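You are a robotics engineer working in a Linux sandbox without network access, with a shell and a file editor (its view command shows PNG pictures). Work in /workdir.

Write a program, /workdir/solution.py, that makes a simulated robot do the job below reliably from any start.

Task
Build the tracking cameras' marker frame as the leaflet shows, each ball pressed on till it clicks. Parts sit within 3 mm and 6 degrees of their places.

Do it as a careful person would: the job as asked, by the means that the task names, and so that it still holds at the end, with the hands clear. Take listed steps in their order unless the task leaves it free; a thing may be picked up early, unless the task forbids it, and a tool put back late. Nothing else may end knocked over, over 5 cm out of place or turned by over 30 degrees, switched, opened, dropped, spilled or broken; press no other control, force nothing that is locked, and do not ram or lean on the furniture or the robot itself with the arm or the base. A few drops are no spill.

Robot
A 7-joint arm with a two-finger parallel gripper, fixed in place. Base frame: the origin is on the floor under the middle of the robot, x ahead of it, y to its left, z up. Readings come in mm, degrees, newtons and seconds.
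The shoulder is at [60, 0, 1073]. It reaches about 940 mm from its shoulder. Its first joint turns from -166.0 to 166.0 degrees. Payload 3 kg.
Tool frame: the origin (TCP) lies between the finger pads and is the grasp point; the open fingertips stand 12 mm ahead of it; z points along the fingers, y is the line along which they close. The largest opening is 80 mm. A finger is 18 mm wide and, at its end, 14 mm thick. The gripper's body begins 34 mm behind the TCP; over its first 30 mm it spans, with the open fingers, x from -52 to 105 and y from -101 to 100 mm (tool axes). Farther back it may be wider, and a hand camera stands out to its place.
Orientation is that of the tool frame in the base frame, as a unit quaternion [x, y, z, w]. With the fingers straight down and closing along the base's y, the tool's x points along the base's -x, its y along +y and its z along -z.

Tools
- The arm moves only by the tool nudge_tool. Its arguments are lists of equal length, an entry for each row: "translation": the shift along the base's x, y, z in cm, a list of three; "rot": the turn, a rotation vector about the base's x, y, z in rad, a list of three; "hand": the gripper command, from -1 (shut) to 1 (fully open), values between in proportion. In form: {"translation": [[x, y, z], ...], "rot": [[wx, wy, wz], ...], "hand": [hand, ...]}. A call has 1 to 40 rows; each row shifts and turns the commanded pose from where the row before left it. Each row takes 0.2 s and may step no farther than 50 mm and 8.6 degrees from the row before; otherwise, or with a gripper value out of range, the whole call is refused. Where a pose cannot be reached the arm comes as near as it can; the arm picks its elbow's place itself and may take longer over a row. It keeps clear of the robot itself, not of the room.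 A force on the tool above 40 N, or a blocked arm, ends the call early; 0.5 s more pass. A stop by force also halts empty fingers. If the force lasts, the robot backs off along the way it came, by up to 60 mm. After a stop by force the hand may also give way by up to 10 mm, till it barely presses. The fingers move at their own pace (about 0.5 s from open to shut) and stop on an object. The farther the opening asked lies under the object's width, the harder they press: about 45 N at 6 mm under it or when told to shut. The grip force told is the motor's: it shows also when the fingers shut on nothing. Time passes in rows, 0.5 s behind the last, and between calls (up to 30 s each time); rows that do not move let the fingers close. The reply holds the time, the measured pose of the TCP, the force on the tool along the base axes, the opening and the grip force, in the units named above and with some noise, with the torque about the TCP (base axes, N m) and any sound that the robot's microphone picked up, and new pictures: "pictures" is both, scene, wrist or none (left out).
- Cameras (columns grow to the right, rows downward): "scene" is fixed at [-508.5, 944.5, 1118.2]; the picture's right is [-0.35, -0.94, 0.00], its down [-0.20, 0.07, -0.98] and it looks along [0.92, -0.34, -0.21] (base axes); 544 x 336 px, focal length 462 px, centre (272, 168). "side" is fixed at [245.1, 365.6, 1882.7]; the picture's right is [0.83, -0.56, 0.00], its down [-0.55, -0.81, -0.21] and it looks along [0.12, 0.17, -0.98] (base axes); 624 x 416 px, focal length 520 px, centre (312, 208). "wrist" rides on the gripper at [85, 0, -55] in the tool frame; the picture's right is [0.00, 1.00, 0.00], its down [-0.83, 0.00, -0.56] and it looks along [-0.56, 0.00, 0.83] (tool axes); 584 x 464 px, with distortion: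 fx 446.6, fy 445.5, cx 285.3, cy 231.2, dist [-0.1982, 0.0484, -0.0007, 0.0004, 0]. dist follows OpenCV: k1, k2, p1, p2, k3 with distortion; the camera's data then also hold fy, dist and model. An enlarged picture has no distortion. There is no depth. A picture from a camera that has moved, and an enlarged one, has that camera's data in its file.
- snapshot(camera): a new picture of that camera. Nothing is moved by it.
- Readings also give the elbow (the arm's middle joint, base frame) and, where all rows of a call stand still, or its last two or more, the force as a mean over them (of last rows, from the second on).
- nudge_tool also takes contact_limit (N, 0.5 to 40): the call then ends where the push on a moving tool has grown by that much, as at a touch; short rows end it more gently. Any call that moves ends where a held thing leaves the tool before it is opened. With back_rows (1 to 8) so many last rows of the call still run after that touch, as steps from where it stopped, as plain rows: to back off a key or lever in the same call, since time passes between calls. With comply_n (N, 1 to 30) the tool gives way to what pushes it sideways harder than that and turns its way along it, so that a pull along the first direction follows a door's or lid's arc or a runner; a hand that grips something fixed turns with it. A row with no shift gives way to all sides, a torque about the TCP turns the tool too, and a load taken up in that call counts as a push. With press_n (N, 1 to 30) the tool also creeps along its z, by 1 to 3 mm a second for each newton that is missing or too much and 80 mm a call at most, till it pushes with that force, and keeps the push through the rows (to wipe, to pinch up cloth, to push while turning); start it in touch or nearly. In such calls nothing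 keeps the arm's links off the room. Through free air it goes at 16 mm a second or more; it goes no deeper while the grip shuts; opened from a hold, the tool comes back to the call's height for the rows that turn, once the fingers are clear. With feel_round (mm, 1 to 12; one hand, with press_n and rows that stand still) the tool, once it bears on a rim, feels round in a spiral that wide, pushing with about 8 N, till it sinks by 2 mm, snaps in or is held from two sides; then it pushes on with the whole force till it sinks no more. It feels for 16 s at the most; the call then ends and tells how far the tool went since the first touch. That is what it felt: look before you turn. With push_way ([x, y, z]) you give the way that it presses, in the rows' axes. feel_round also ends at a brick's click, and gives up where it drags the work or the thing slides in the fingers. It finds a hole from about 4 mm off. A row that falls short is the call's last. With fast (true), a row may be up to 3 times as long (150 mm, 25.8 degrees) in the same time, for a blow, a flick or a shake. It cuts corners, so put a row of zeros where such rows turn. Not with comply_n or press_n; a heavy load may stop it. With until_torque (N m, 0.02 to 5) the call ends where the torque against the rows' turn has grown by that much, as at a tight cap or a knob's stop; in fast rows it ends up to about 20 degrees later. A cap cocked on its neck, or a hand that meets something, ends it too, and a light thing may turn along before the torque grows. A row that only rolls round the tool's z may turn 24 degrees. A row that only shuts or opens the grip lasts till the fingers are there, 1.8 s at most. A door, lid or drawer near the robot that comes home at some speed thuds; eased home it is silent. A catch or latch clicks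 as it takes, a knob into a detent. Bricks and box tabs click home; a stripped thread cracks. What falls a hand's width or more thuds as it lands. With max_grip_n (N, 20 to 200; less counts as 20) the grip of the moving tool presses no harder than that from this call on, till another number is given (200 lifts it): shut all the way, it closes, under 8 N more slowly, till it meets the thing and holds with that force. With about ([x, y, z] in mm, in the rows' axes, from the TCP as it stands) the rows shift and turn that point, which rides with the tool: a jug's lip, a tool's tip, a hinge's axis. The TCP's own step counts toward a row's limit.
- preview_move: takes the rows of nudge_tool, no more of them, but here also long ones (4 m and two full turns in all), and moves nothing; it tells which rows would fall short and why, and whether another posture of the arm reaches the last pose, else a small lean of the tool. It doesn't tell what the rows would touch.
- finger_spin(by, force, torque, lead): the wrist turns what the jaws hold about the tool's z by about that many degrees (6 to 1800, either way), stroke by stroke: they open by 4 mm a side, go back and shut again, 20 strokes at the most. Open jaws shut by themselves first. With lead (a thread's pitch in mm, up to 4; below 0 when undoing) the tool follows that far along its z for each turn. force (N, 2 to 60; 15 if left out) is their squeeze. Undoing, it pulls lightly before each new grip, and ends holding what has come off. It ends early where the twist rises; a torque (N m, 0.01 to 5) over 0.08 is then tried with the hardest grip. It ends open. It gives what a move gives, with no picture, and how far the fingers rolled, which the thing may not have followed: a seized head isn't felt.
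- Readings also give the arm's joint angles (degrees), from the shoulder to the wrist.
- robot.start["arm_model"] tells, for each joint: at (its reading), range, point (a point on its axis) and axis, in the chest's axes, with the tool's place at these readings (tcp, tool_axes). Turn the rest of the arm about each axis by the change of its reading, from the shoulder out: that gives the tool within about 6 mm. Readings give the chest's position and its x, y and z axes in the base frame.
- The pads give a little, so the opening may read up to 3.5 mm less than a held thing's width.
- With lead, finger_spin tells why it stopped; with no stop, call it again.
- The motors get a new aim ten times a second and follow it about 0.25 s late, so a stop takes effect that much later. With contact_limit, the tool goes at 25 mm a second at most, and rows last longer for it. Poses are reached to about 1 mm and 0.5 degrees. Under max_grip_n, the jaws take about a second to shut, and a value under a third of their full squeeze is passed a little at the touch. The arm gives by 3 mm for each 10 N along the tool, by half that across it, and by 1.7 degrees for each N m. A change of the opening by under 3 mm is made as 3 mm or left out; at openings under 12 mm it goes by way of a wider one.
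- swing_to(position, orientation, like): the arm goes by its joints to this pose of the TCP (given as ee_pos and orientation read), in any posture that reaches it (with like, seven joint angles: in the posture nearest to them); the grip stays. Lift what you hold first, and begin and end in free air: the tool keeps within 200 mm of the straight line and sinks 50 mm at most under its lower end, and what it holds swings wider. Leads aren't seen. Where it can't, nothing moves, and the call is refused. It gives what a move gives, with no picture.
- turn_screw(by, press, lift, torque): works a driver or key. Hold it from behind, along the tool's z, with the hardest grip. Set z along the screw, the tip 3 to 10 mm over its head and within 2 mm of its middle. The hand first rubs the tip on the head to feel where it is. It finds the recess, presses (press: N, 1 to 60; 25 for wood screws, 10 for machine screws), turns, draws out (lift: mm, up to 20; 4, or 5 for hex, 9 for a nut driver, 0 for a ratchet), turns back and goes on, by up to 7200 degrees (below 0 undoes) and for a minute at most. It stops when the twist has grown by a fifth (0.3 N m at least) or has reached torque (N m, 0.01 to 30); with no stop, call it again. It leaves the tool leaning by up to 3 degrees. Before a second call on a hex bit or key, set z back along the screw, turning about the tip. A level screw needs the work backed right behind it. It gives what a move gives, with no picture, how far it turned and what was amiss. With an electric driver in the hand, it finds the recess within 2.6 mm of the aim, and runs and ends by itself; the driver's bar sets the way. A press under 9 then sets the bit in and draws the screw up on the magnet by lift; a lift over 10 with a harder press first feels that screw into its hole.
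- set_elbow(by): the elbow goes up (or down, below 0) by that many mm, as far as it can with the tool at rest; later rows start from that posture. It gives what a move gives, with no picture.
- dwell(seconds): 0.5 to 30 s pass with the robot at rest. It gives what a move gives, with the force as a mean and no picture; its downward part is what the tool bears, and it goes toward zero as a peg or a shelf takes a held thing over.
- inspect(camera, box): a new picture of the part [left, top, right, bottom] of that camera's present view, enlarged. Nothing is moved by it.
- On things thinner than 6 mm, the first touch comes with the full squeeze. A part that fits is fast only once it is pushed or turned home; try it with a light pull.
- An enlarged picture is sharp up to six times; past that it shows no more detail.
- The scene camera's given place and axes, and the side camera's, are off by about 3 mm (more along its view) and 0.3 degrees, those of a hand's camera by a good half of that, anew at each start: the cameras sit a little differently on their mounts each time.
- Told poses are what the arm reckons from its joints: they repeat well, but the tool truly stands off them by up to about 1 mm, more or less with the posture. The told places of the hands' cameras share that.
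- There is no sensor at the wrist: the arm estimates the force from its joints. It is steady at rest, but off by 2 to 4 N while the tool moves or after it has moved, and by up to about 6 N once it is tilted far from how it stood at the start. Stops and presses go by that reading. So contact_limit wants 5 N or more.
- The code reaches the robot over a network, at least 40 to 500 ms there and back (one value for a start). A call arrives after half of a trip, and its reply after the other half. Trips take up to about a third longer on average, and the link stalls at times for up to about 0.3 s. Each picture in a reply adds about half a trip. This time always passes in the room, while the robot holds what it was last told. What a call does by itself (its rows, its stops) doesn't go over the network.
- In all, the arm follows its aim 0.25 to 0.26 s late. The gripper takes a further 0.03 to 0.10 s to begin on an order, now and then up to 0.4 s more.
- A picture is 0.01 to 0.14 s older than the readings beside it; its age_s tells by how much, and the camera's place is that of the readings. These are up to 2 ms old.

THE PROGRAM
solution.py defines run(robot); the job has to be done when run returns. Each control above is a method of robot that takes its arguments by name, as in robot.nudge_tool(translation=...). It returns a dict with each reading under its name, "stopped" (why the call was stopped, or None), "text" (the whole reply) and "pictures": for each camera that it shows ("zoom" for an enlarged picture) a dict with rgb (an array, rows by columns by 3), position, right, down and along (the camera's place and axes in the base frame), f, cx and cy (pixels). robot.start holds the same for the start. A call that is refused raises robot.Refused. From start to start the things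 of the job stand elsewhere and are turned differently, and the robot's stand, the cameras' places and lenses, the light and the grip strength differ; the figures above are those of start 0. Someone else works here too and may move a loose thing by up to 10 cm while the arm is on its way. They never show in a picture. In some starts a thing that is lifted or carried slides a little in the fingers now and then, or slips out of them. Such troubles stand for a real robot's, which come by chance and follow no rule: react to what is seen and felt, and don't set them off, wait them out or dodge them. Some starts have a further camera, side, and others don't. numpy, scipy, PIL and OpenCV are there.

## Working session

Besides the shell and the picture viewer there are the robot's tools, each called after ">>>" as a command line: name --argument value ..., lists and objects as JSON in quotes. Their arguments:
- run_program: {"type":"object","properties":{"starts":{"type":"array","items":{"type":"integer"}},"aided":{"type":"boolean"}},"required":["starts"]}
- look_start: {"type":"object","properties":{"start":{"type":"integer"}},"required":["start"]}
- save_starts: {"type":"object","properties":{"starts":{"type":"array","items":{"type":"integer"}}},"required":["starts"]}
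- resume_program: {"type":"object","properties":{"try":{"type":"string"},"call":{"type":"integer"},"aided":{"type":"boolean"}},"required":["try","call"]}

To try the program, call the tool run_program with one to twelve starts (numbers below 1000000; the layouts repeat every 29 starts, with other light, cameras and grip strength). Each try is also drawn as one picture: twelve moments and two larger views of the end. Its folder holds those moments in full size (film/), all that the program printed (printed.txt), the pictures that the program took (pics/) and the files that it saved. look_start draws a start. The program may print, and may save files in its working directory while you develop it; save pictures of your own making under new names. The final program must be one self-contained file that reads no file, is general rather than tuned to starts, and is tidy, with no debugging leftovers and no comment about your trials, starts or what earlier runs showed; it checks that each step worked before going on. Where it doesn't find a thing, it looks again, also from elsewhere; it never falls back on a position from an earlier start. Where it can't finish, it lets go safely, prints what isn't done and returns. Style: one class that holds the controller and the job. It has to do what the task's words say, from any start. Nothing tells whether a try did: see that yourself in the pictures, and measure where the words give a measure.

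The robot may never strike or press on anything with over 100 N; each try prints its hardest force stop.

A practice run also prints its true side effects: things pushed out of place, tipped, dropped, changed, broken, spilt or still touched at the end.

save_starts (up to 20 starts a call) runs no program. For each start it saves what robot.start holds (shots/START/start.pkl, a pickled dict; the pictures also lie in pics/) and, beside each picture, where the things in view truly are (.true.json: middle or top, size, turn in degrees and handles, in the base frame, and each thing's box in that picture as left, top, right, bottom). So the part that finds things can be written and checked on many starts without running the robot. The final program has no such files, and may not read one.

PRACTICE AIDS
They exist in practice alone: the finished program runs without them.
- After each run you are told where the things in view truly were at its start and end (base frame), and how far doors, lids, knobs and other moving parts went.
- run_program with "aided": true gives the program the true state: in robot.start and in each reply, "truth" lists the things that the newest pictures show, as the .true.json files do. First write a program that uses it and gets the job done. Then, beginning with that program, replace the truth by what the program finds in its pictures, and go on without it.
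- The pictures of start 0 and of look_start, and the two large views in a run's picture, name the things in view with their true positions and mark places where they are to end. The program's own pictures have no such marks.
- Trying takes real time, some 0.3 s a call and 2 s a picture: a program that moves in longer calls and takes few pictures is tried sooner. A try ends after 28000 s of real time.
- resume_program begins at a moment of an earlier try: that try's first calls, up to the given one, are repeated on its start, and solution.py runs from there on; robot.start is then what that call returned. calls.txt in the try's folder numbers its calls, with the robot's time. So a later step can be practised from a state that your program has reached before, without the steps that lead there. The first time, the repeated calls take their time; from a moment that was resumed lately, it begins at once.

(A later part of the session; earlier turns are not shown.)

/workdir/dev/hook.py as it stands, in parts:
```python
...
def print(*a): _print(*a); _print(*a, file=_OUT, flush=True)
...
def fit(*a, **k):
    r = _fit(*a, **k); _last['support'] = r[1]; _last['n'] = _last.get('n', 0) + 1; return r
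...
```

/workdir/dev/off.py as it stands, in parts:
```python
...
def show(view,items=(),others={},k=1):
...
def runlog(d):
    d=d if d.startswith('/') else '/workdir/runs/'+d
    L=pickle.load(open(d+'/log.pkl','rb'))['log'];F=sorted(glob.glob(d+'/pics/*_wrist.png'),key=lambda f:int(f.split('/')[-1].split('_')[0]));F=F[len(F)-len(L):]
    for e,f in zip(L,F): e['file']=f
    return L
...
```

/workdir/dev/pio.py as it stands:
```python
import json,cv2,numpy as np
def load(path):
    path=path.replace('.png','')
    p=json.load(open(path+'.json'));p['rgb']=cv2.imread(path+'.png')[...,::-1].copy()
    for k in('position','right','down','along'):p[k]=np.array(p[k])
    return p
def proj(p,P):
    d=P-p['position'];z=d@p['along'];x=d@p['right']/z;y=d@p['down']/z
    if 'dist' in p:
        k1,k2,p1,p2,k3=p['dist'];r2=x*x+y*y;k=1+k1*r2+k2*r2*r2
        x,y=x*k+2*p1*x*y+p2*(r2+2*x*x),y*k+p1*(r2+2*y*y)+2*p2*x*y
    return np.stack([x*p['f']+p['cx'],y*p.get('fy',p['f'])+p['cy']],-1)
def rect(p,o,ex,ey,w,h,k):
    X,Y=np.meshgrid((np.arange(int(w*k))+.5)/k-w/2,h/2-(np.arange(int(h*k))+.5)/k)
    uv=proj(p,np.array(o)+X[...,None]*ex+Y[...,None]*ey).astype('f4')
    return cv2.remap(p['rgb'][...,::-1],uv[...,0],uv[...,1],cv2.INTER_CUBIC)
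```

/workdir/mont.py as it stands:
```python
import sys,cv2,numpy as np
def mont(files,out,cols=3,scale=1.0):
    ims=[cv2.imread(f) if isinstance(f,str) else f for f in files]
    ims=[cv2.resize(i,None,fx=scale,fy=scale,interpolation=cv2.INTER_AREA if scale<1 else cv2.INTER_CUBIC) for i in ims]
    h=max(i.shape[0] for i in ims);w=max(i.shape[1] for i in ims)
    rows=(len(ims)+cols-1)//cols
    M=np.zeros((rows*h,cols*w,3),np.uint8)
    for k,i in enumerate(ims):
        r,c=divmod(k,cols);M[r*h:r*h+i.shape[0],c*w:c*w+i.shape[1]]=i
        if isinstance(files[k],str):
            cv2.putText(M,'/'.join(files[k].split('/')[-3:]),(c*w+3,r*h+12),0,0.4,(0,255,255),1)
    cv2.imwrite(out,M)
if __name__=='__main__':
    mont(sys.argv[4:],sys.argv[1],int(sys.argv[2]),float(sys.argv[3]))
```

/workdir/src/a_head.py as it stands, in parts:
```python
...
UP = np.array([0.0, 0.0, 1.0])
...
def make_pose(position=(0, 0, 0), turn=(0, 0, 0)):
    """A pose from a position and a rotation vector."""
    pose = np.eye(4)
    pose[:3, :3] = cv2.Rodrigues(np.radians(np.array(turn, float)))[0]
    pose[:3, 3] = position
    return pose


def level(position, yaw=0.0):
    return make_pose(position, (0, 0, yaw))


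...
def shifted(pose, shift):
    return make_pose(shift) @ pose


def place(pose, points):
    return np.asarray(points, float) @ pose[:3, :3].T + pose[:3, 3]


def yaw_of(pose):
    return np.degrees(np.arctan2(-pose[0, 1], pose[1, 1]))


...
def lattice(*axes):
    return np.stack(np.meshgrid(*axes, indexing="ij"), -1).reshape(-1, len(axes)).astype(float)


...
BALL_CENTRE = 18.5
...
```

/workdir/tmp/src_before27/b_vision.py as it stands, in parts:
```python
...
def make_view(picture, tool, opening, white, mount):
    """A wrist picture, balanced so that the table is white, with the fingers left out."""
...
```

View /workdir/tmp/a.png

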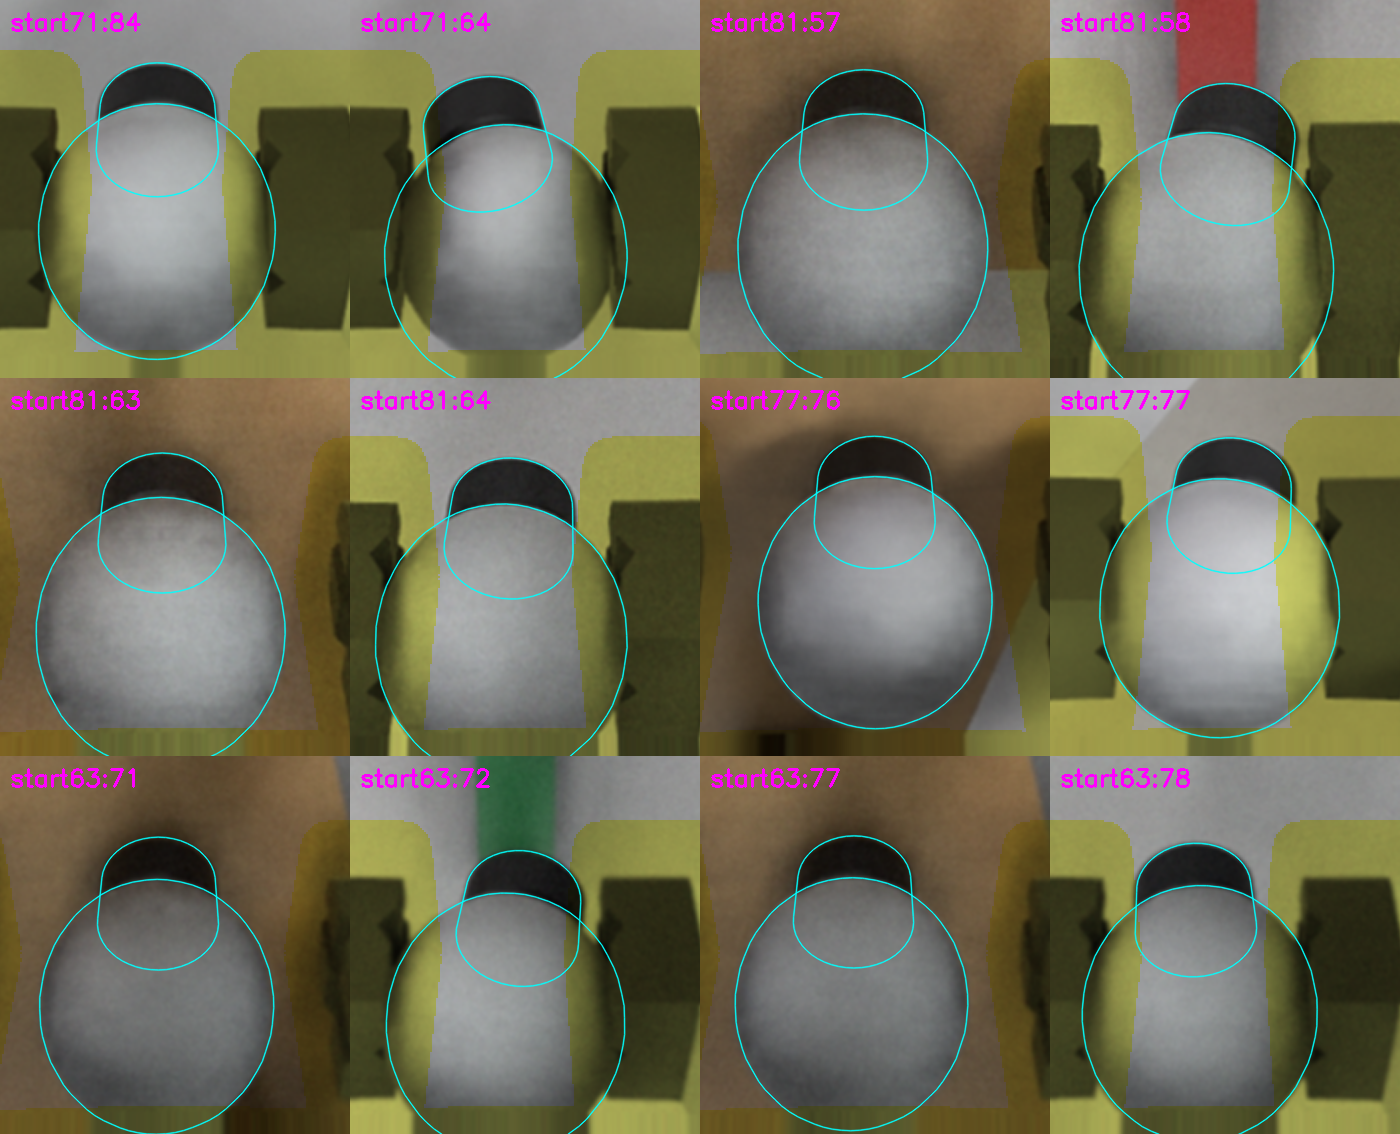

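```bash
cd /workdir/dev; cat > t33.py <<'E'
from off import *
ims=[];C={}
for a in sys.argv[1:]:
    r,i=a.split(':');L=C.setdefault(r,runlog(r));e=L[int(i)-1];n=e['held']
    p=dict(e['picture'],rgb=cv2.imread(e['file'])[...,::-1].copy());v=make_view(p,e['tool'],80,e['white'],e['mount'])
    k=int(i)-1
    while L[k]['held']: k-=1
    P0=e['tool']@L[k+1]['grip'];c=place(P0,BALL_CENTRE*UP);piv=level(c,yaw_of(e['tool'])+180) ;piv=make_pose(c)@shifted(P0,-P0[:3,3]);oth={k:p for k,p in e['parts'].items() if k!=n}
    R=[]
    for dx,dz,ro,pi in lattice((-4,0,4),(-5,0,3),(-9,0,9),(-35,-15,0,15)):
        Q,s,_=fit(n,piv@make_pose((dx,0,dz),(ro,pi,0))@np.linalg.inv(piv)@P0,[v],oth,(3,.5,3,6,8,0),2.5,piv);R.append((s,Q))
    R.sort(key=lambda r:-r[0]);print(a)
    for s,Q in R[:4]: D=np.linalg.inv(piv)@Q@make_pose(BALL_CENTRE*UP);print('  ',round(s,2),D[:3,3],Rotation.from_matrix(D[:3,:3]).as_rotvec(degrees=True))
    im=show(v,[(n,R[0][1])],oth,3)[960:1560,690:1290].copy();cv2.putText(im,a[-10:],(10,30),0,.8,(255,0,255),2);ims.append(im)
mont(ims,'/workdir/tmp/a.png',3,.85)
E
timeout 500 python t33.py 028_start71:84 028_start71:64 028_start71:67 028_start81:58 028_start77:77 027_start63:72
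```

```text
028_start71:84
   0.84 [-0.08  0.52 -0.05] [-0.01  0.53  0.04]
   0.84 [-0.08  0.51 -0.05] [ 0.46  0.38 -0.06]
   0.84 [-0.04  0.49 -0.01] [ 1.01  0.58 -0.05]
   0.84 [-0.03  0.5   0.  ] [ 0.81  0.42 -0.14]
028_start71:64
   0.91 [-6.44  0.21 -3.9 ] [11.08 -7.49 -0.87]
   0.9 [-6.43  0.2  -3.91] [11.07 -7.42  0.58]
   0.89 [-6.57  0.21 -4.03] [10.98 -7.62 -0.85]
   0.87 [-6.5   0.21 -3.95] [10.84 -7.6  -0.83]
028_start71:67
   0.94 [-7.1   0.25 -2.51] [ 12.74 -49.34  -0.02]
   0.92 [-7.58  0.22 -2.99] [ 12.96 -48.79  -0.13]
   0.9 [-7.79  0.21 -3.15] [ 12.61 -45.2   -0.31]
   0.84 [-7.92  0.21 -3.24] [ 13.43 -43.84  -4.23]
028_start81:58
   0.83 [-1.22  0.41 -0.27] [-10.84  -3.63   1.14]
   0.83 [-0.93  0.41  0.04] [-11.04  -3.33  -0.26]
   0.81 [-1.    0.45  0.  ] [-11.46  -3.53   1.23]
   0.81 [-0.92  0.38  0.07] [-10.79  -3.45   1.15]
028_start77:77
   0.86 [ 0.19 -0.55  2.21] [-5.35 -0.15 -0.  ]
   0.86 [ 0.24 -0.55  2.26] [-5.34 -0.11 -0.  ]
   0.84 [ 0.23 -0.54  2.25] [-5.85 -0.05 -0.  ]
   0.84 [ 0.27 -0.55  2.29] [-5.64 -0.04 -0.  ]
027_start63:72
   0.74 [-0.13  0.53  2.45] [-7.49  0.78 -0.99]
   0.73 [-0.47  0.55  2.09] [-7.96  0.5   0.04]
   0.73 [-0.21  0.52  2.38] [-7.8   0.64  0.05]
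   0.73 [-0.23  0.53  2.33] [-7.9   0.81 -0.98]
```

View /workdir/tmp/a.png

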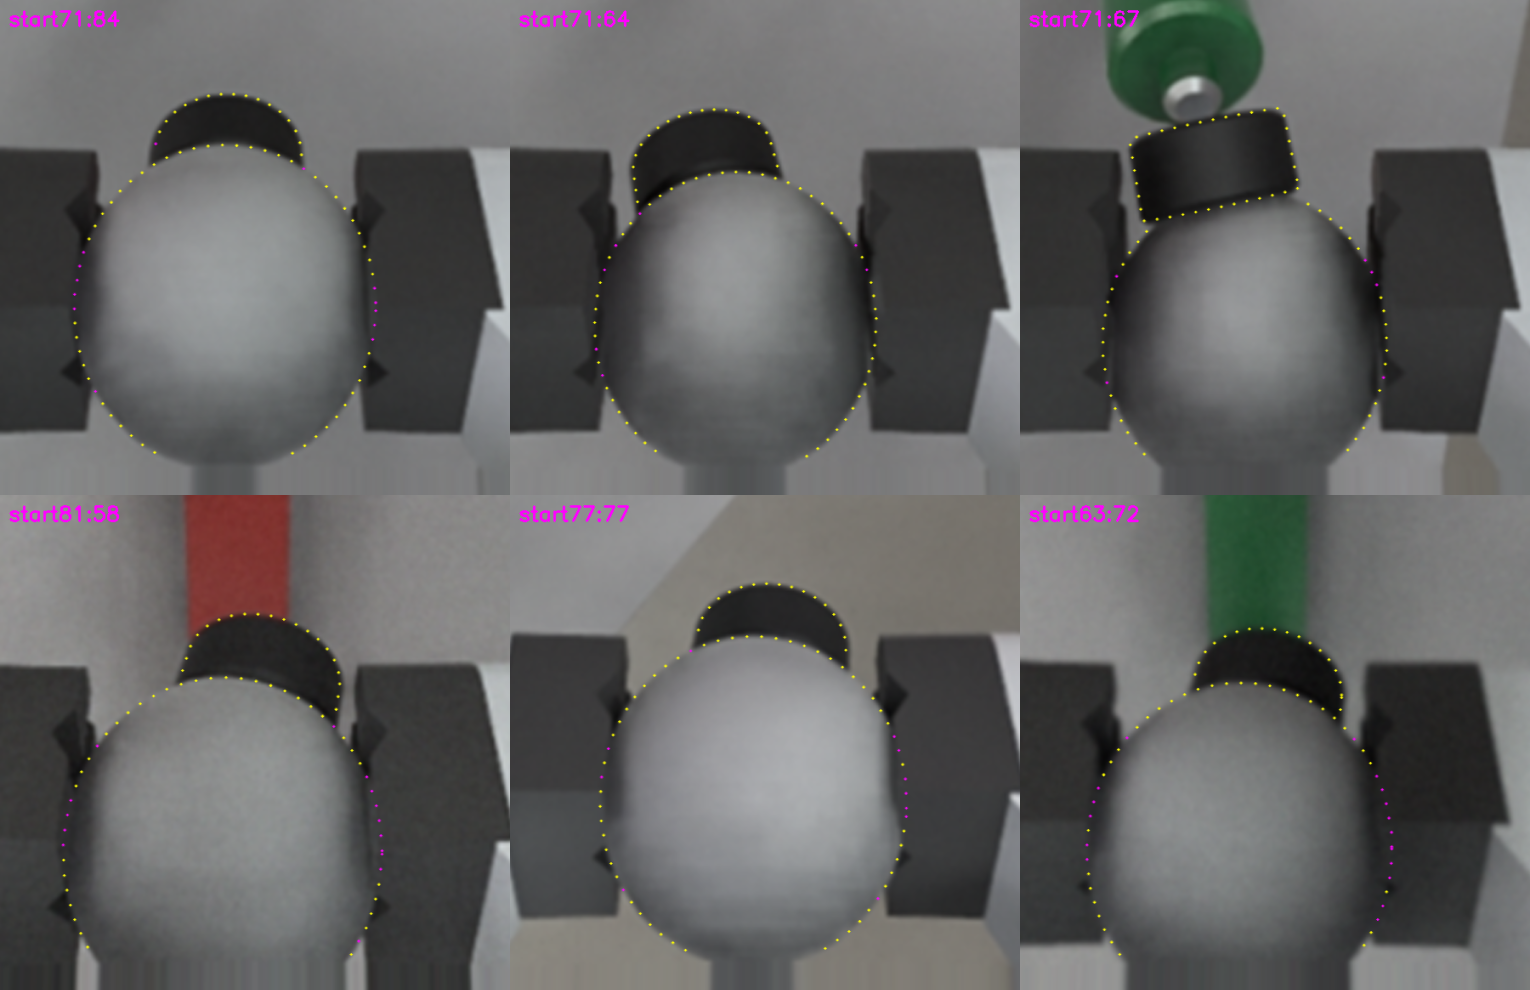

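```bash
cd /workdir && wc -l src/*.py && cat src/f_job.py
```

```text
  168 src/a_head.py
  222 src/b_vision.py
  255 src/c_survey.py
  110 src/d_kin.py
  137 src/e_parts.py
  797 src/f_job.py
 1689 total


class FrameBuilder:
    """Finds the parts with the hand camera, plans each move round them and builds the frame."""

    def __init__(self, robot):
        self.robot = robot
        start = robot.start
        self.model, self.chest = start["arm_model"], np.array(start["chest position"])
        self.shoulder = self.chest + self.model["point"][0]
        self.held = self.grip = self.first_grip = None
        self.parts, self.built, self.astray, self.snapped = {}, set(), set(), set()
        self.read(start)
        self.tool = self.aim = tool_poses(np.array([self.model["at"]]), self.model, self.chest)[0]
        self.lens = np.linalg.inv(self.tool) @ camera_pose(start["pictures"]["wrist"])
        self.bearing = self.bearing_of(self.tool[:3, 3])
        self.opening = 80.0
        self.mount = np.eye(4)
        self.white = self.table = self.ground = None
        self.surveys = 0
        self.surveyed = self.calibrated = self.sited = False

    # Moving

    def read(self, reply):
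        self.reply = reply
        self.tool = make_pose(reply["ee_pos"], Rotation.from_quat(reply["orientation"]).as_rotvec(degrees=True))
        self.joints = np.array(reply["joint angles"])
        self.width = reply["grip_width"]
        if "snap" in str(reply.get("heard")):
            self.snapped.add(self.held)

    def bearing_of(self, point):
        x, y = (point - self.shoulder)[:2]
        return np.degrees(np.arctan2(y, x))

    def follow(self, way, **options):
        """Moves through some poses, a row for each, and tells whether nothing ended the move early."""
        legs = list(zip([self.aim, *way], way))
        self.read(self.robot.nudge_tool(
            translation=[((b - a)[:3, 3] / 10).tolist() for a, b in legs],
            rot=[np.radians(turn_between(a, b)).tolist() for a, b in legs],
            hand=[self.opening / 40 - 1] * len(legs), pictures="none", **options))
        arrived = not self.reply["stopped"] and "out of reach" not in self.reply["text"]
        self.aim = way[-1] if arrived else self.tool
        self.check_hold()
        return arrived

    def move(self, target, step=40.0, **options):
        return self.follow(between(self.aim, target, step), **options)

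    def rise(self, height, step=40.0):
        return self.move(shifted(self.aim, height * UP), step)

    def set_opening(self, opening):
        if opening != self.opening:
            self.opening = opening
            self.read(self.robot.nudge_tool(translation=[[0, 0, 0]] * 3, rot=[[0, 0, 0]] * 3,
                                            hand=[opening / 40 - 1] * 3, pictures="none"))

    def check_hold(self):
        if self.held and self.width < KINDS[kind_of(self.held)].width - 7:
            name, self.held = self.held, None
            del self.parts[name]
            self.astray.add(name)
            raise RuntimeError(f"the {name} has left the fingers")

    def bodies(self, tools):
        """The frames and boxes of the hand and of what it holds."""
        hand = [(tools, hand_boxes(self.width))]
        return hand + [(tools @ self.grip, BOUNDS[self.held][None])] if self.held else hand

    def are_free(self, tools):
        """At which of these poses the hand and what it holds stay well clear of everything."""
        free = np.ones(len(tools), bool)
        for body in self.bodies(tools) if self.table is not None else ():
            free &= lowest(*body) > self.table + CLEARANCE - 2
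            for name, points in clouds_of(self.parts, self.held).items():
                free &= gaps(*body, points) > MARGINS.get(name, 3) + 8
        return free

    def joint_way(self, joints, count):
        return tool_poses(np.linspace(self.joints, joints, count), self.model, self.chest)

    def travel(self, target):
        """Swings to a pose by the lowest free way, rising before and sinking after as needed."""
        for _ in range(12):
            ends = np.array([shifted(target, lift * UP) for lift in
                             np.arange(0, max(self.aim[2, 3] - target[2, 3], 0) + 70, 22)])
            rows, strains = postures(ends, self.shoulder)
            if np.isinf(strains).all():
                break
            for end, joints, strain in zip(ends, rows, strains):
                if np.isfinite(strain) and self.are_free(self.joint_way(joints, 40)).all():
                    if not (self.swing(end, joints) and (end[2, 3] == target[2, 3] or self.move(target))):
                        raise RuntimeError("the hand was stopped on its way")
                    return
            if not self.rise(25):
                self.move(shifted(self.aim, -30 * heading(self.bearing_of(self.aim[:3, 3]))))
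        raise RuntimeError("there is no free way for the hand")

    def swing(self, target, joints):
        """Goes by the joints, in legs so short that they keep to the checked way; tells whether it arrived."""
        rows = np.linspace(self.joints, joints, int(np.abs(joints - self.joints)[:6].max() / 45) + 2)[1:]
        return all(map(self.swing_leg, [*tool_poses(rows, self.model, self.chest)[:-1], target], rows))

    def swing_leg(self, target, joints):
        try:
            self.read(self.robot.swing_to(position=target[:3, 3].tolist(), like=joints.tolist(),
                                          orientation=Rotation.from_matrix(target[:3, :3]).as_quat().tolist()))
        except self.robot.Refused:
            return self.follow_corners([*self.joint_way(joints, 10)[1:-1], target], 40)
        self.aim = self.tool if self.reply["stopped"] else target
        self.check_hold()
        return not self.reply["stopped"]

    def follow_corners(self, corners, step):
        way = [pose for a, b in zip([self.aim, *corners], corners) for pose in between(a, b, step)]
        return all(self.follow(way[k:k + 40]) for k in range(0, len(way), 40))

    def carry(self, target):
        """Takes the held part to a pose of the tool: gently, low, and round things rather than over them."""
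        joints, strain = postures(target, self.shoulder)
        shift = (target - self.aim)[:3, 3]
        line = self.joint_way(joints[0], int(max(np.linalg.norm(shift) / 14, np.abs(joints - self.joints).max() / 7)) + 3)
        line[0], line[-1] = self.aim, target
        line[:, :3, 3] = np.linspace(self.aim[:3, 3], target[:3, 3], len(line))
        line[:, 2, 3] += self.table + CLEARANCE - np.min([lowest(*body) for body in self.bodies(line)], 0)
        bow = np.outer(np.sin(np.linspace(0, np.pi, len(line))), np.cross(UP, shift))
        cost, way = min((self.route(line, bow * bulge) for bulge in (0, -0.15, 0.15, -0.3, 0.3, -0.5, 0.5)),
                        key=lambda route: route[0])
        for end, pose in ((0, self.aim), (-1, target)):
            way[end, 2, 3] = max(way[end, 2, 3], pose[2, 3])
        if np.isfinite(cost + strain[0]):
            self.follow_corners(way, 18)
        self.travel(target)

    def route(self, line, detour):
        """The cost and the poses of a way beside a line, raised where something stands in it."""
        way, rises, blocked = line.copy(), np.zeros(len(line)), np.ones(len(line), bool)
        way[:, :3, 3] += detour
        while blocked.any() and rises.max() < 220:
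            blocked[blocked] = ~self.are_free(way[blocked])
            rises[blocked] += 12
            way[blocked, 2, 3] += 12
        way[:, 2, 3] += maximum_filter1d(rises, 3) - rises
        room = lookup(self.ground, (way @ self.grip)[:, :3, 3])
        steps = np.linalg.norm(np.gradient(way[:, :2, 3], axis=0), axis=1)
        cost = steps @ (1 + rises / 20 + 3 * np.maximum(1 - room / 90, 0) ** 2)
        return cost if not blocked.any() and np.isfinite(postures(way, self.shoulder)[1]).all() else np.inf, way

    def sink(self, distance, give, step=1.2):
        """Lowers the tool by a distance, or till it lags so far behind its aim; tells how far it went."""
        top, lag = self.tool[2, 3], self.tool[2, 3] - self.aim[2, 3]
        while top - self.tool[2, 3] < distance and self.tool[2, 3] - self.aim[2, 3] - lag < give:
            if not self.rise(-step):
                break
        return top - self.tool[2, 3]

    def unload(self):
        self.rise(max(self.tool[2, 3] - self.aim[2, 3] - 0.5, 0.0), step=4)

    # Seeing

    def snap(self):
        picture = self.robot.snapshot(camera="wrist")["pictures"]["wrist"]
        self.tool = camera_pose(picture) @ np.linalg.inv(self.lens)
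        if self.held:
            self.parts[self.held] = self.tool @ self.grip
        return picture, self.tool, self.width

    def look(self):
        return make_view(*self.snap(), self.white, self.mount)

    def others(self, name):
        return {other: pose for other, pose in self.parts.items() if other != name}

    def match(self, name, pose, view, reach):
        """A part's pose near the expected one, and the share of its outline that the view bears out."""
        turn = play_of(name, pose)
        for span in (reach, 7) if reach > 12 else (reach,):
            pose = search(name, pose, [view], self.others(name), span, turn)
        return fit(name, pose, [view], self.others(name), (3, 3, 0, 0, 0, turn), span / 3)[:2]

    def locate(self, name, view):
        """Measures from near where a part is; its height is known from what it rests on."""
        reaches = (3, 10, 30) if is_lying(self.parts[name]) else (3, 10)
        pose, support = max((self.match(name, self.parts[name], view, reach) for reach in reaches),
                            key=lambda found: found[1])
        if support < 0.4:
            self.astray.add(name)
            raise RuntimeError(f"the {name} is not where it was")
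        self.parts[name] = pose

    def best_match(self, name, poses, views, fallen=False):
        """Of some likely poses of a part, the one that the views bear out best, or None."""
        best, best_score, others = None, 0.0, self.others(name)
        for pose in poses:
            sizes = [outline_size(view, name, pose, others) for view in views]
            pose, support = self.match(name, pose, views[np.argmax(sizes)], 9)
            if max(sizes) < 8 or name in POST_LENGTH and not shows_colour(views[np.argmax(sizes)], name, pose):
                continue
            score = support - 0.45
            if fallen:
                turn = play_of(name, pose)
                lean = turn * (middle_of(name, pose)[2] > self.table + 15)
                pose, support, _ = fit(name, pose, views, others, (2, 2, lean, 0, 2 * lean, turn), 3)
                score = (support - 0.45) * sum(outline_size(view, name, pose, others) for view in views)
            middle = middle_of(name, pose)[None]
            if score > best_score and all(gaps(other[None], BOUNDS[n][None], middle)[0] for n, other in others.items()):
                best, best_score = pose, score
        return best

    def usual_poses(self, name, views, classes):
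        poses = [] if name in BALLS else guesses(name, resting(name, self.table), views, classes)
        if is_round(name) and "holder" in self.parts:
            holder = self.parts["holder"]
            poses = [pose for pose in poses if gaps(holder[None], BOUNDS["holder"][None], pose[None, :3, 3])[0] > 5]
            poses += [holder @ make_pose(slot) for slot in HOLDER_SLOTS[kind_of(name)]]
        return poses

    def find_fallen(self, name, views, classes):
        """Looks for a part in all the ways that it may have come to rest."""
        seats = [self.parts[base] @ SEATS[name] for base in {BASES[name]} & self.parts.keys()]
        if name in BALLS:
            pose = find_ball(views, self.table, self.ground, self.others(name))
            return self.best_match(name, seats, views) if pose is None else pose
        poses = self.usual_poses(name, views, classes)
        if name in POST_LENGTH:
            seats += poses + guesses(name, resting(name, self.table + HOLDER_HEIGHT), views, classes)
            poses = guesses(name, resting(name, self.table, LYING[name]), views, classes)
        return self.best_match(name, seats + [lean for flat in poses for lean in leanings(name, flat)], views, True)

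    def find(self, name, known, views, classes):
        """A part's pose: where it was, else where such parts stand, else wherever it may have fallen."""
        astray = name in self.astray and name in BASES
        pose = self.find_fallen(name, views, classes) if astray else None
        if pose is None and name in known:
            pose = self.best_match(name, [known[name]], views)
        if pose is None and not astray:
            pose = self.best_match(name, self.usual_poses(name, views, classes), views)
        if pose is None and not astray and name in BASES:
            self.astray.add(name)
            pose = self.find_fallen(name, views, classes)
        return right_way_round(views, name, pose) if pose is not None and name in ARM_LENGTH else pose

    def make_out_ball(self, name, views):
        """A ball's pose from near views. One on its side may roll on, so it is followed from view to view."""
        known, others = self.parts[name], self.others(name)
        spot = middle_of(name, known) * FLAT + floor_under(name, known) * UP
        standing = search(name, search(name, make_pose(spot), views, others, 24, 0), views, others, 6, 0)
        found = [(0.0, standing)] + [(0.0, level(spot, yaw) @ resting(name, 0, tilt))
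                                     for tilt, yaw in lattice(BALL_TILTS, range(0, 360, 40))]
        for view, reach in zip(views[-2:], (40, 12)):
            matches = [self.match(name, pose, view, reach if is_lying(pose) else 3) for _, pose in found]
            found = sorted(((score + support - 4 * misprint(view, name, pose), pose)
                            for (score, _), (pose, support) in zip(found, matches)), key=lambda item: -item[0])[:6]
        return found[0][1] if found[0][0] > 0.7 else None

    def examine(self, name):
        """Looks closely, from two sides and from above, at how a part lies that has gone astray."""
        self.set_opening(80.0)
        views = self.look_round(middle_of(name, self.parts[name]), 200, (10, 10, 33))
        if len(views) < 2:
            raise RuntimeError(f"the {name} is out of reach")
        pose = (self.make_out_ball(name, views) if name in BALLS
                else self.find_fallen(name, views, [classify(view.image) for view in views]))
        if pose is None:
            del self.parts[name]
            raise RuntimeError(f"the {name} cannot be made out")
        self.parts[name] = pose
        self.astray.discard(name)

    def survey(self):
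        """Looks over the table from high up, from other places each time, and finds all the parts."""
        radius, tilt = ((520, 12), (560, 18), (470, 8))[self.surveys % 3]
        self.surveys += 1
        self.set_opening(80.0)
< truncated lines 287-503 >
...           shifts = np.outer((-45, 45, -80, 80, -120, 120), heading(yaw_of(pose)))
            costs = np.linalg.norm(shifts, axis=1) / 100
        ways = np.array([[shifted(pose, shift * t) for t in np.linspace(0, 1, 4)] for shift in shifts])
        costs += self.crowding(ways[:, 1:], BOUNDS[name][None] + [[4], [-4]], clouds)
        costs += 2 * BLOCKED * (lookup(self.ground, place_all(ways[:, -1], CLOUDS[name])) < 2).mean(1)
        if is_lying(pose):
            costs += self.efforts(name, ways[:, -1], grips_of(name, pose, True)[0], clouds).min(1).clip(0, BLOCKED)
        grips, grip_costs = presses_of(name, pose, bearing)
        costs = costs[:, None] + grip_costs + [self.effort(way @ grips[:, None], 0, clouds) for way in ways]
        way, grip = np.unravel_index(np.argmin(costs), costs.shape)
        return Plan(costs.min(), grips[grip], ways[way])

    def blockers(self, name, plan, opening):
        clouds = clouds_of(self.parts, name)
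        hand = self.rooms((plan.way @ plan.grip)[None], hand_boxes(opening), clouds)
        part = self.rooms(plan.way[None, 1:], BOUNDS[name][None], clouds)
        return [other for other in clouds if self.is_loose(other) and min(hand[other], part[other]) < 0]

    # Handling

    def approach(self, name, plan, opening):
        """Brings the hand over a part and measures the part."""
        self.parts[name] = plan.way[0]
        self.set_opening(opening)
        self.travel(shifted(plan.way[0] @ plan.grip, HOVER * UP))
        view = self.look()
        self.locate(name, view)
        if name in ARM_LENGTH:
            self.parts[name] = right_way_round([view], name, self.parts[name])
            if self.parts[name][:3, 0] @ plan.way[0][:3, 0] < 0:
                raise RuntimeError(f"the {name} lies the other way round")

    def take(self, name, plan):
        self.approach(name, plan, opening_for(name, plan.way[0]))
        if not self.move(self.parts[name] @ plan.grip, step=8, contact_limit=9):
            raise RuntimeError(f"the fingers did not get down to the {name}")
        self.locate(name, self.look())
        miss = (self.parts[name] @ plan.grip - self.tool)[:3, 3]
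        if np.linalg.norm(miss) > 0.6:
            self.move(shifted(self.aim, miss))
        grip = np.linalg.inv(self.tool) @ self.parts[name]
        self.set_opening(0.0)
        if not -3.5 < self.width - KINDS[kind_of(name)].width < (9 if is_lying(self.parts[name]) else 3.5):
            raise RuntimeError(f"the fingers did not close on the {name}")
        self.held, self.grip, self.first_grip = name, grip, grip

    def lift(self):
        if not (self.rise(22, step=5) and self.rise(15)):
            raise RuntimeError(f"the {self.held} did not come up")

    def release(self, pose=None):
        """Lets go of the held part, which rests at a pose or else flat on the table, and rises clear of it."""
        name, self.held = self.held, None
        held = self.tool @ self.grip
        self.parts[name] = level(held[:3, 3] * FLAT + self.table * UP, yaw_of(held)) if pose is None else pose
        self.set_opening(opening_for(name, self.parts[name]))
        self.rise(20, step=8)
        self.rise(55)

    def measure_grip(self, view):
        """Measures how the held part lies between the fingers, where it may have slid down or tipped."""
        name, others, kind = self.held, self.others(self.held), KINDS[kind_of(self.held)]
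        expected = self.tool @ self.grip
        if outline_size(view, name, expected, others) < (12 if name in POST_LENGTH else 25):
            return
        pivot = make_pose(self.tool[:3, 3]) @ shifted(expected, -expected[:3, 3])
        pose, support, _ = fit(name, expected, [view], others, kind.firm, 1.5, pivot)
        trusted = abs((np.linalg.inv(expected) @ pose)[0, 3]) < 2
        merit = (support - 0.4) * outline_size(view, name, pose, others) * (1.12 if trusted else 1)
        starts = [(expected, 0.0)] + [
            (pivot @ make_pose(-slide * UP, (roll, pitch, 0)) @ np.linalg.inv(pivot) @ self.tool @ self.first_grip,
             np.hypot(roll, pitch)) for slide, roll, pitch in kind.slips]
        for start, tipping in starts if support < 0.93 or not trusted else ():
            slid, share, _ = fit(name, start, [view], others, kind.loose, 2.5, pivot)
            rival = (share - 0.4) * outline_size(view, name, slid, others) * (1 - tipping / 200)
            if rival > merit:
                pose, merit = slid, rival
        if merit <= 0:
            raise RuntimeError(f"the {name} cannot be seen between the fingers")
        if name in POST_LENGTH and (self.tool - pose)[2, 3] > POST_LENGTH[name] - 11:
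            # A post that hangs by the fingertips may have tipped; its top, between them, tells by how much.
            whole = view._replace(valid=np.ones_like(view.valid))
            pose = fit(name, pose, [whole], others, (0.5, 1, 5, 0.3, 4, 0), 5, pivot)[0]
        self.parts[name], self.grip = pose, np.linalg.inv(self.tool) @ pose

    def steer(self, goal):
        """Moves so that the held part comes to a pose."""
        if not self.move(goal @ np.linalg.inv(self.tool @ self.grip) @ self.aim, step=15):
            raise RuntimeError(f"the {self.held} was stopped on its way")

    def trim(self, goal):
        """The arm settles in small jerks, so it is rocked a little till the held part rests on its aim."""
        for count in range(14):
            spot = (self.tool @ self.grip)[:3, 3]
            miss = goal[:3, 3] - spot
            if np.linalg.norm(miss * (1, 1, 0.2)) < 0.22:
                break
            gain = 1.0 if np.linalg.norm(miss * FLAT) > 0.8 else np.array([0.4, 0.4, 1.0])
            self.move(make_pose(spot + gain * miss, 0.1 * heading(137 * count)) @ shifted(self.aim, -spot), step=6)

    def height_over(self, goal):
        return (self.tool @ self.grip - goal)[2, 3]

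    def insert(self, name, plan):
        """Lines the held part up by sight and feels it into its seat, trying beside the aim after a miss."""
        base, depth = BASES[name], KINDS[kind_of(name)].depth
        seat = np.linalg.inv(self.parts[base]) @ plan.way[-1]
        self.carry(shifted(plan.way[-1], (depth + 55) * UP) @ np.linalg.inv(self.grip))

        def aim():
            view = self.look()
            self.measure_grip(view)
            self.locate(base, view)
            return self.parts[base] @ seat

        for gap in (25, 10):
            self.steer(shifted(aim(), (depth + gap) * UP))
        for offset in OFFSETS:
            goal = aim() @ make_pose((*offset, 0))
            self.trim(shifted(goal, (depth + 2) * UP))
            if self.sink(6, give=1.6) > 4 and self.press_home(goal):
                self.unload()
                return self.release(goal)
            self.unload()
            self.rise(max(depth + 10 - self.height_over(goal), 0), step=6)
        raise RuntimeError(f"the {name} does not go into the {base}")

    def press_home(self, goal):
        if self.held not in BALLS:
            self.sink(self.height_over(goal) + 3, give=2.5, step=2)
            return self.height_over(goal) < 3
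        self.snapped.discard(self.held)
        for _ in range(16):
            if self.held in self.snapped or self.reply["contact_force"][2] > 30 or not self.rise(-1.2):
                break
        return self.held in self.snapped

    def is_seated(self, name):
        seat = self.parts[BASES[name]] @ SEATS[name]
        return np.linalg.norm(middle_of(name, self.parts[name]) - middle_of(name, seat)) < 3

    def confirm(self, name):
        """Makes sure by sight that a part that was let go sits in its seat."""
        self.locate(name, self.look())
        if not self.is_seated(name):
            self.astray.add(name)
            raise RuntimeError(f"the {name} has not stayed in its seat")
        self.parts[name] = self.parts[BASES[name]] @ SEATS[name]
        self.built.add(name)

    def set_down(self, spot):
        self.carry(shifted(spot, 30 * UP) @ np.linalg.inv(self.grip))
        self.measure_grip(self.look())
        self.steer(shifted(spot, 6 * UP))
        self.sink(12, give=1.2)
        self.unload()
        if is_lying(spot):
            self.astray.add(self.held)
        self.release(spot)

    def slide_block(self, plan):
        self.take("block", plan)
        way = slide_way(self.parts["block"], plan.way[-1], 40)
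        arrived = self.follow(way @ np.linalg.inv(way[0]) @ self.aim, contact_limit=25)
        self.release()
        self.locate("block", self.look())
        miss = corners_of("block", self.parts["block"]) - corners_of("block", way[-1])
        self.sited = arrived and np.abs(miss).max() < 6

    def drag(self, name, plan):
        self.approach(name, plan, 0.0)
        if not self.move(shifted(self.parts[name] @ plan.grip, 5 * UP), step=8, contact_limit=9):
            raise RuntimeError(f"the fingers did not get down to the {name}")
        if self.sink(12, give=1.8) >= 12:
            raise RuntimeError(f"the fingers did not meet the {name}")
        self.move(shifted(self.aim, (plan.way[-1] - plan.way[0])[:3, 3]), step=4, contact_limit=15)
        self.rise(60)
        self.set_opening(80.0)
        self.parts[name] = shifted(self.parts[name], 0.7 * (plan.way[-1] - plan.way[0])[:3, 3])
        self.astray |= {name} & POST_LENGTH.keys()
        self.surveyed = False

    # The job

    def needed_for(self, name, plan):
        """Points that a plan, and the frame that is to come, need free."""
        site = plan.way[-1] if name == "block" else self.parts["block"]
        return np.vstack([swept(plan.way @ plan.grip, hand_boxes(opening_for(name, plan.way[0]))), swept(plan.way, BOUNDS[name][None]),
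                          *clouds_of(completed({"block": site})).values()])

    def park(self, name, plan):
        self.take(name, plan)
        self.lift()
        self.set_down(plan.way[-1])

    def move_aside(self, name, needed):
        """Parks a part out of the way, standing rather than as it lies, or else drags it."""
        if name in self.astray:
            self.examine(name)
        lying, opening = is_lying(self.parts[name]), opening_for(name, self.parts[name])
        options = [(self.plan_parking(name, needed), 0, opening, self.park)]
        for turn in (45, 0)[:int(lying) + int(tilt_of(self.parts[name]) > 110)]:
            tilt = max(LYING[name], tilt_of(self.parts[name]) - turn)
            options.append((self.plan_parking(name, needed, tilt), 3 * BLOCKED - turn / 10, opening, self.park))
        if name in ARM_LENGTH or name in POST_LENGTH and lying:
            options.append((self.plan_drag(name, self.parts), 4 * BLOCKED if lying else BLOCKED / 2, 0, self.drag))
        for plan, _, opening, action in sorted(options, key=lambda option: option[0].cost + option[1]):
            if np.isfinite(plan.cost) and not self.blockers(name, plan, opening):
                return action(name, plan)
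        raise RuntimeError(f"the {name} cannot be reached")

    def make_way(self, name, plan):
        """Moves aside a loose part that is in a plan's way; tells whether there was one."""
        blockers = self.blockers(name, plan, opening_for(name, plan.way[0]))
        if blockers:
            self.move_aside(blockers[0], self.needed_for(name, plan))
        return bool(blockers)

    def site_block(self):
        plan = self.plan_site()
        if np.isinf(plan.cost):
            raise RuntimeError("there is no place for the frame")
        for name in ARM_LENGTH:
            if np.isinf(self.efforts(name, self.parts[name][None], grips_of(name, anyhow=True)[0], {}).min()):
                now, later = (self.plan_drag(name, {**self.parts, "block": block}) for block in plan.way[[0, -1]])
                if now.cost < min(later.cost, BLOCKED):
                    return self.drag(name, now)
        if np.allclose(plan.way[0], plan.way[-1], atol=1e-3):
            self.sited = True
        elif not self.make_way("block", plan):
            self.slide_block(plan)

    def advance(self, name):
        """Fits a part, or first stands it up, or brings nearer what could not be taken, or clears the way."""
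        frame, parts = completed({"block": self.parts["block"]}), dict(self.parts)
        if name in self.astray:
            self.examine(name)
            parts[name] = self.parts[name]
            if self.is_seated(name) and (name not in BALLS or name in self.snapped):
                return self.confirm(name)
        for part in self.left_to_do()[:2 if name == "red arm" else 1]:
            if is_lying(parts[part]) or np.isinf(self.plan_fitting(part, parts).cost):
                return self.move_aside(part, np.vstack([*clouds_of(frame).values()]))
            parts[part] = frame[part]
        plan = self.plan_fitting(name, self.parts)
        if not self.make_way(name, plan):
            self.take(name, plan)
            self.lift()
            self.insert(name, plan)
            self.confirm(name)

    def back_off(self):
        """Sets down what the hand holds and lifts the open hand clear."""
        if self.held in BASES:
            self.astray.add(self.held)
            try:
                self.unload()
                self.lift()
                self.parts[self.held] = self.tool @ self.grip
                around = place(self.parts["block"], lattice(range(-100, 201, 20), range(-100, 201, 20), [10]))
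                plan = self.plan_parking(self.held, around, LYING[self.held] if is_lying(self.parts[self.held]) else 0)
                self.set_down(plan.way[-1])
            except RuntimeError as trouble:
                print(f"Setback: {trouble}.")
        if self.held in BASES:
            self.sink(250, give=2.5, step=2)
            self.unload()
        if self.held:
            self.release()
        elif self.tool[2, 3] < self.shoulder[2] - 50:
            self.set_opening(min(max(self.opening, self.width + 15), 80.0))
            self.rise(60)

    def left_to_do(self):
        return [name for name in BASES if name not in self.built]

    def build(self):
        setbacks = 0
        for _ in range(120):
            try:
                if not self.surveyed:
                    self.survey()
                elif not self.calibrated:
                    self.calibrate()
                elif not (self.sited or self.built):
                    self.site_block()
                elif self.left_to_do():
                    self.advance(self.left_to_do()[0])
                else:
                    break
            except RuntimeError as trouble:
                print(f"Setback: {trouble}.")
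                self.surveyed, setbacks = False, setbacks + 1
                self.back_off()
                if setbacks > 15:
                    break
        if self.tool[2, 3] < self.shoulder[2]:
            self.rise(80)
        print("Not fitted: " + ", ".join(self.left_to_do()) + "." if self.left_to_do() else "The frame is built.")


def run(robot):
    FrameBuilder(robot).build()
```

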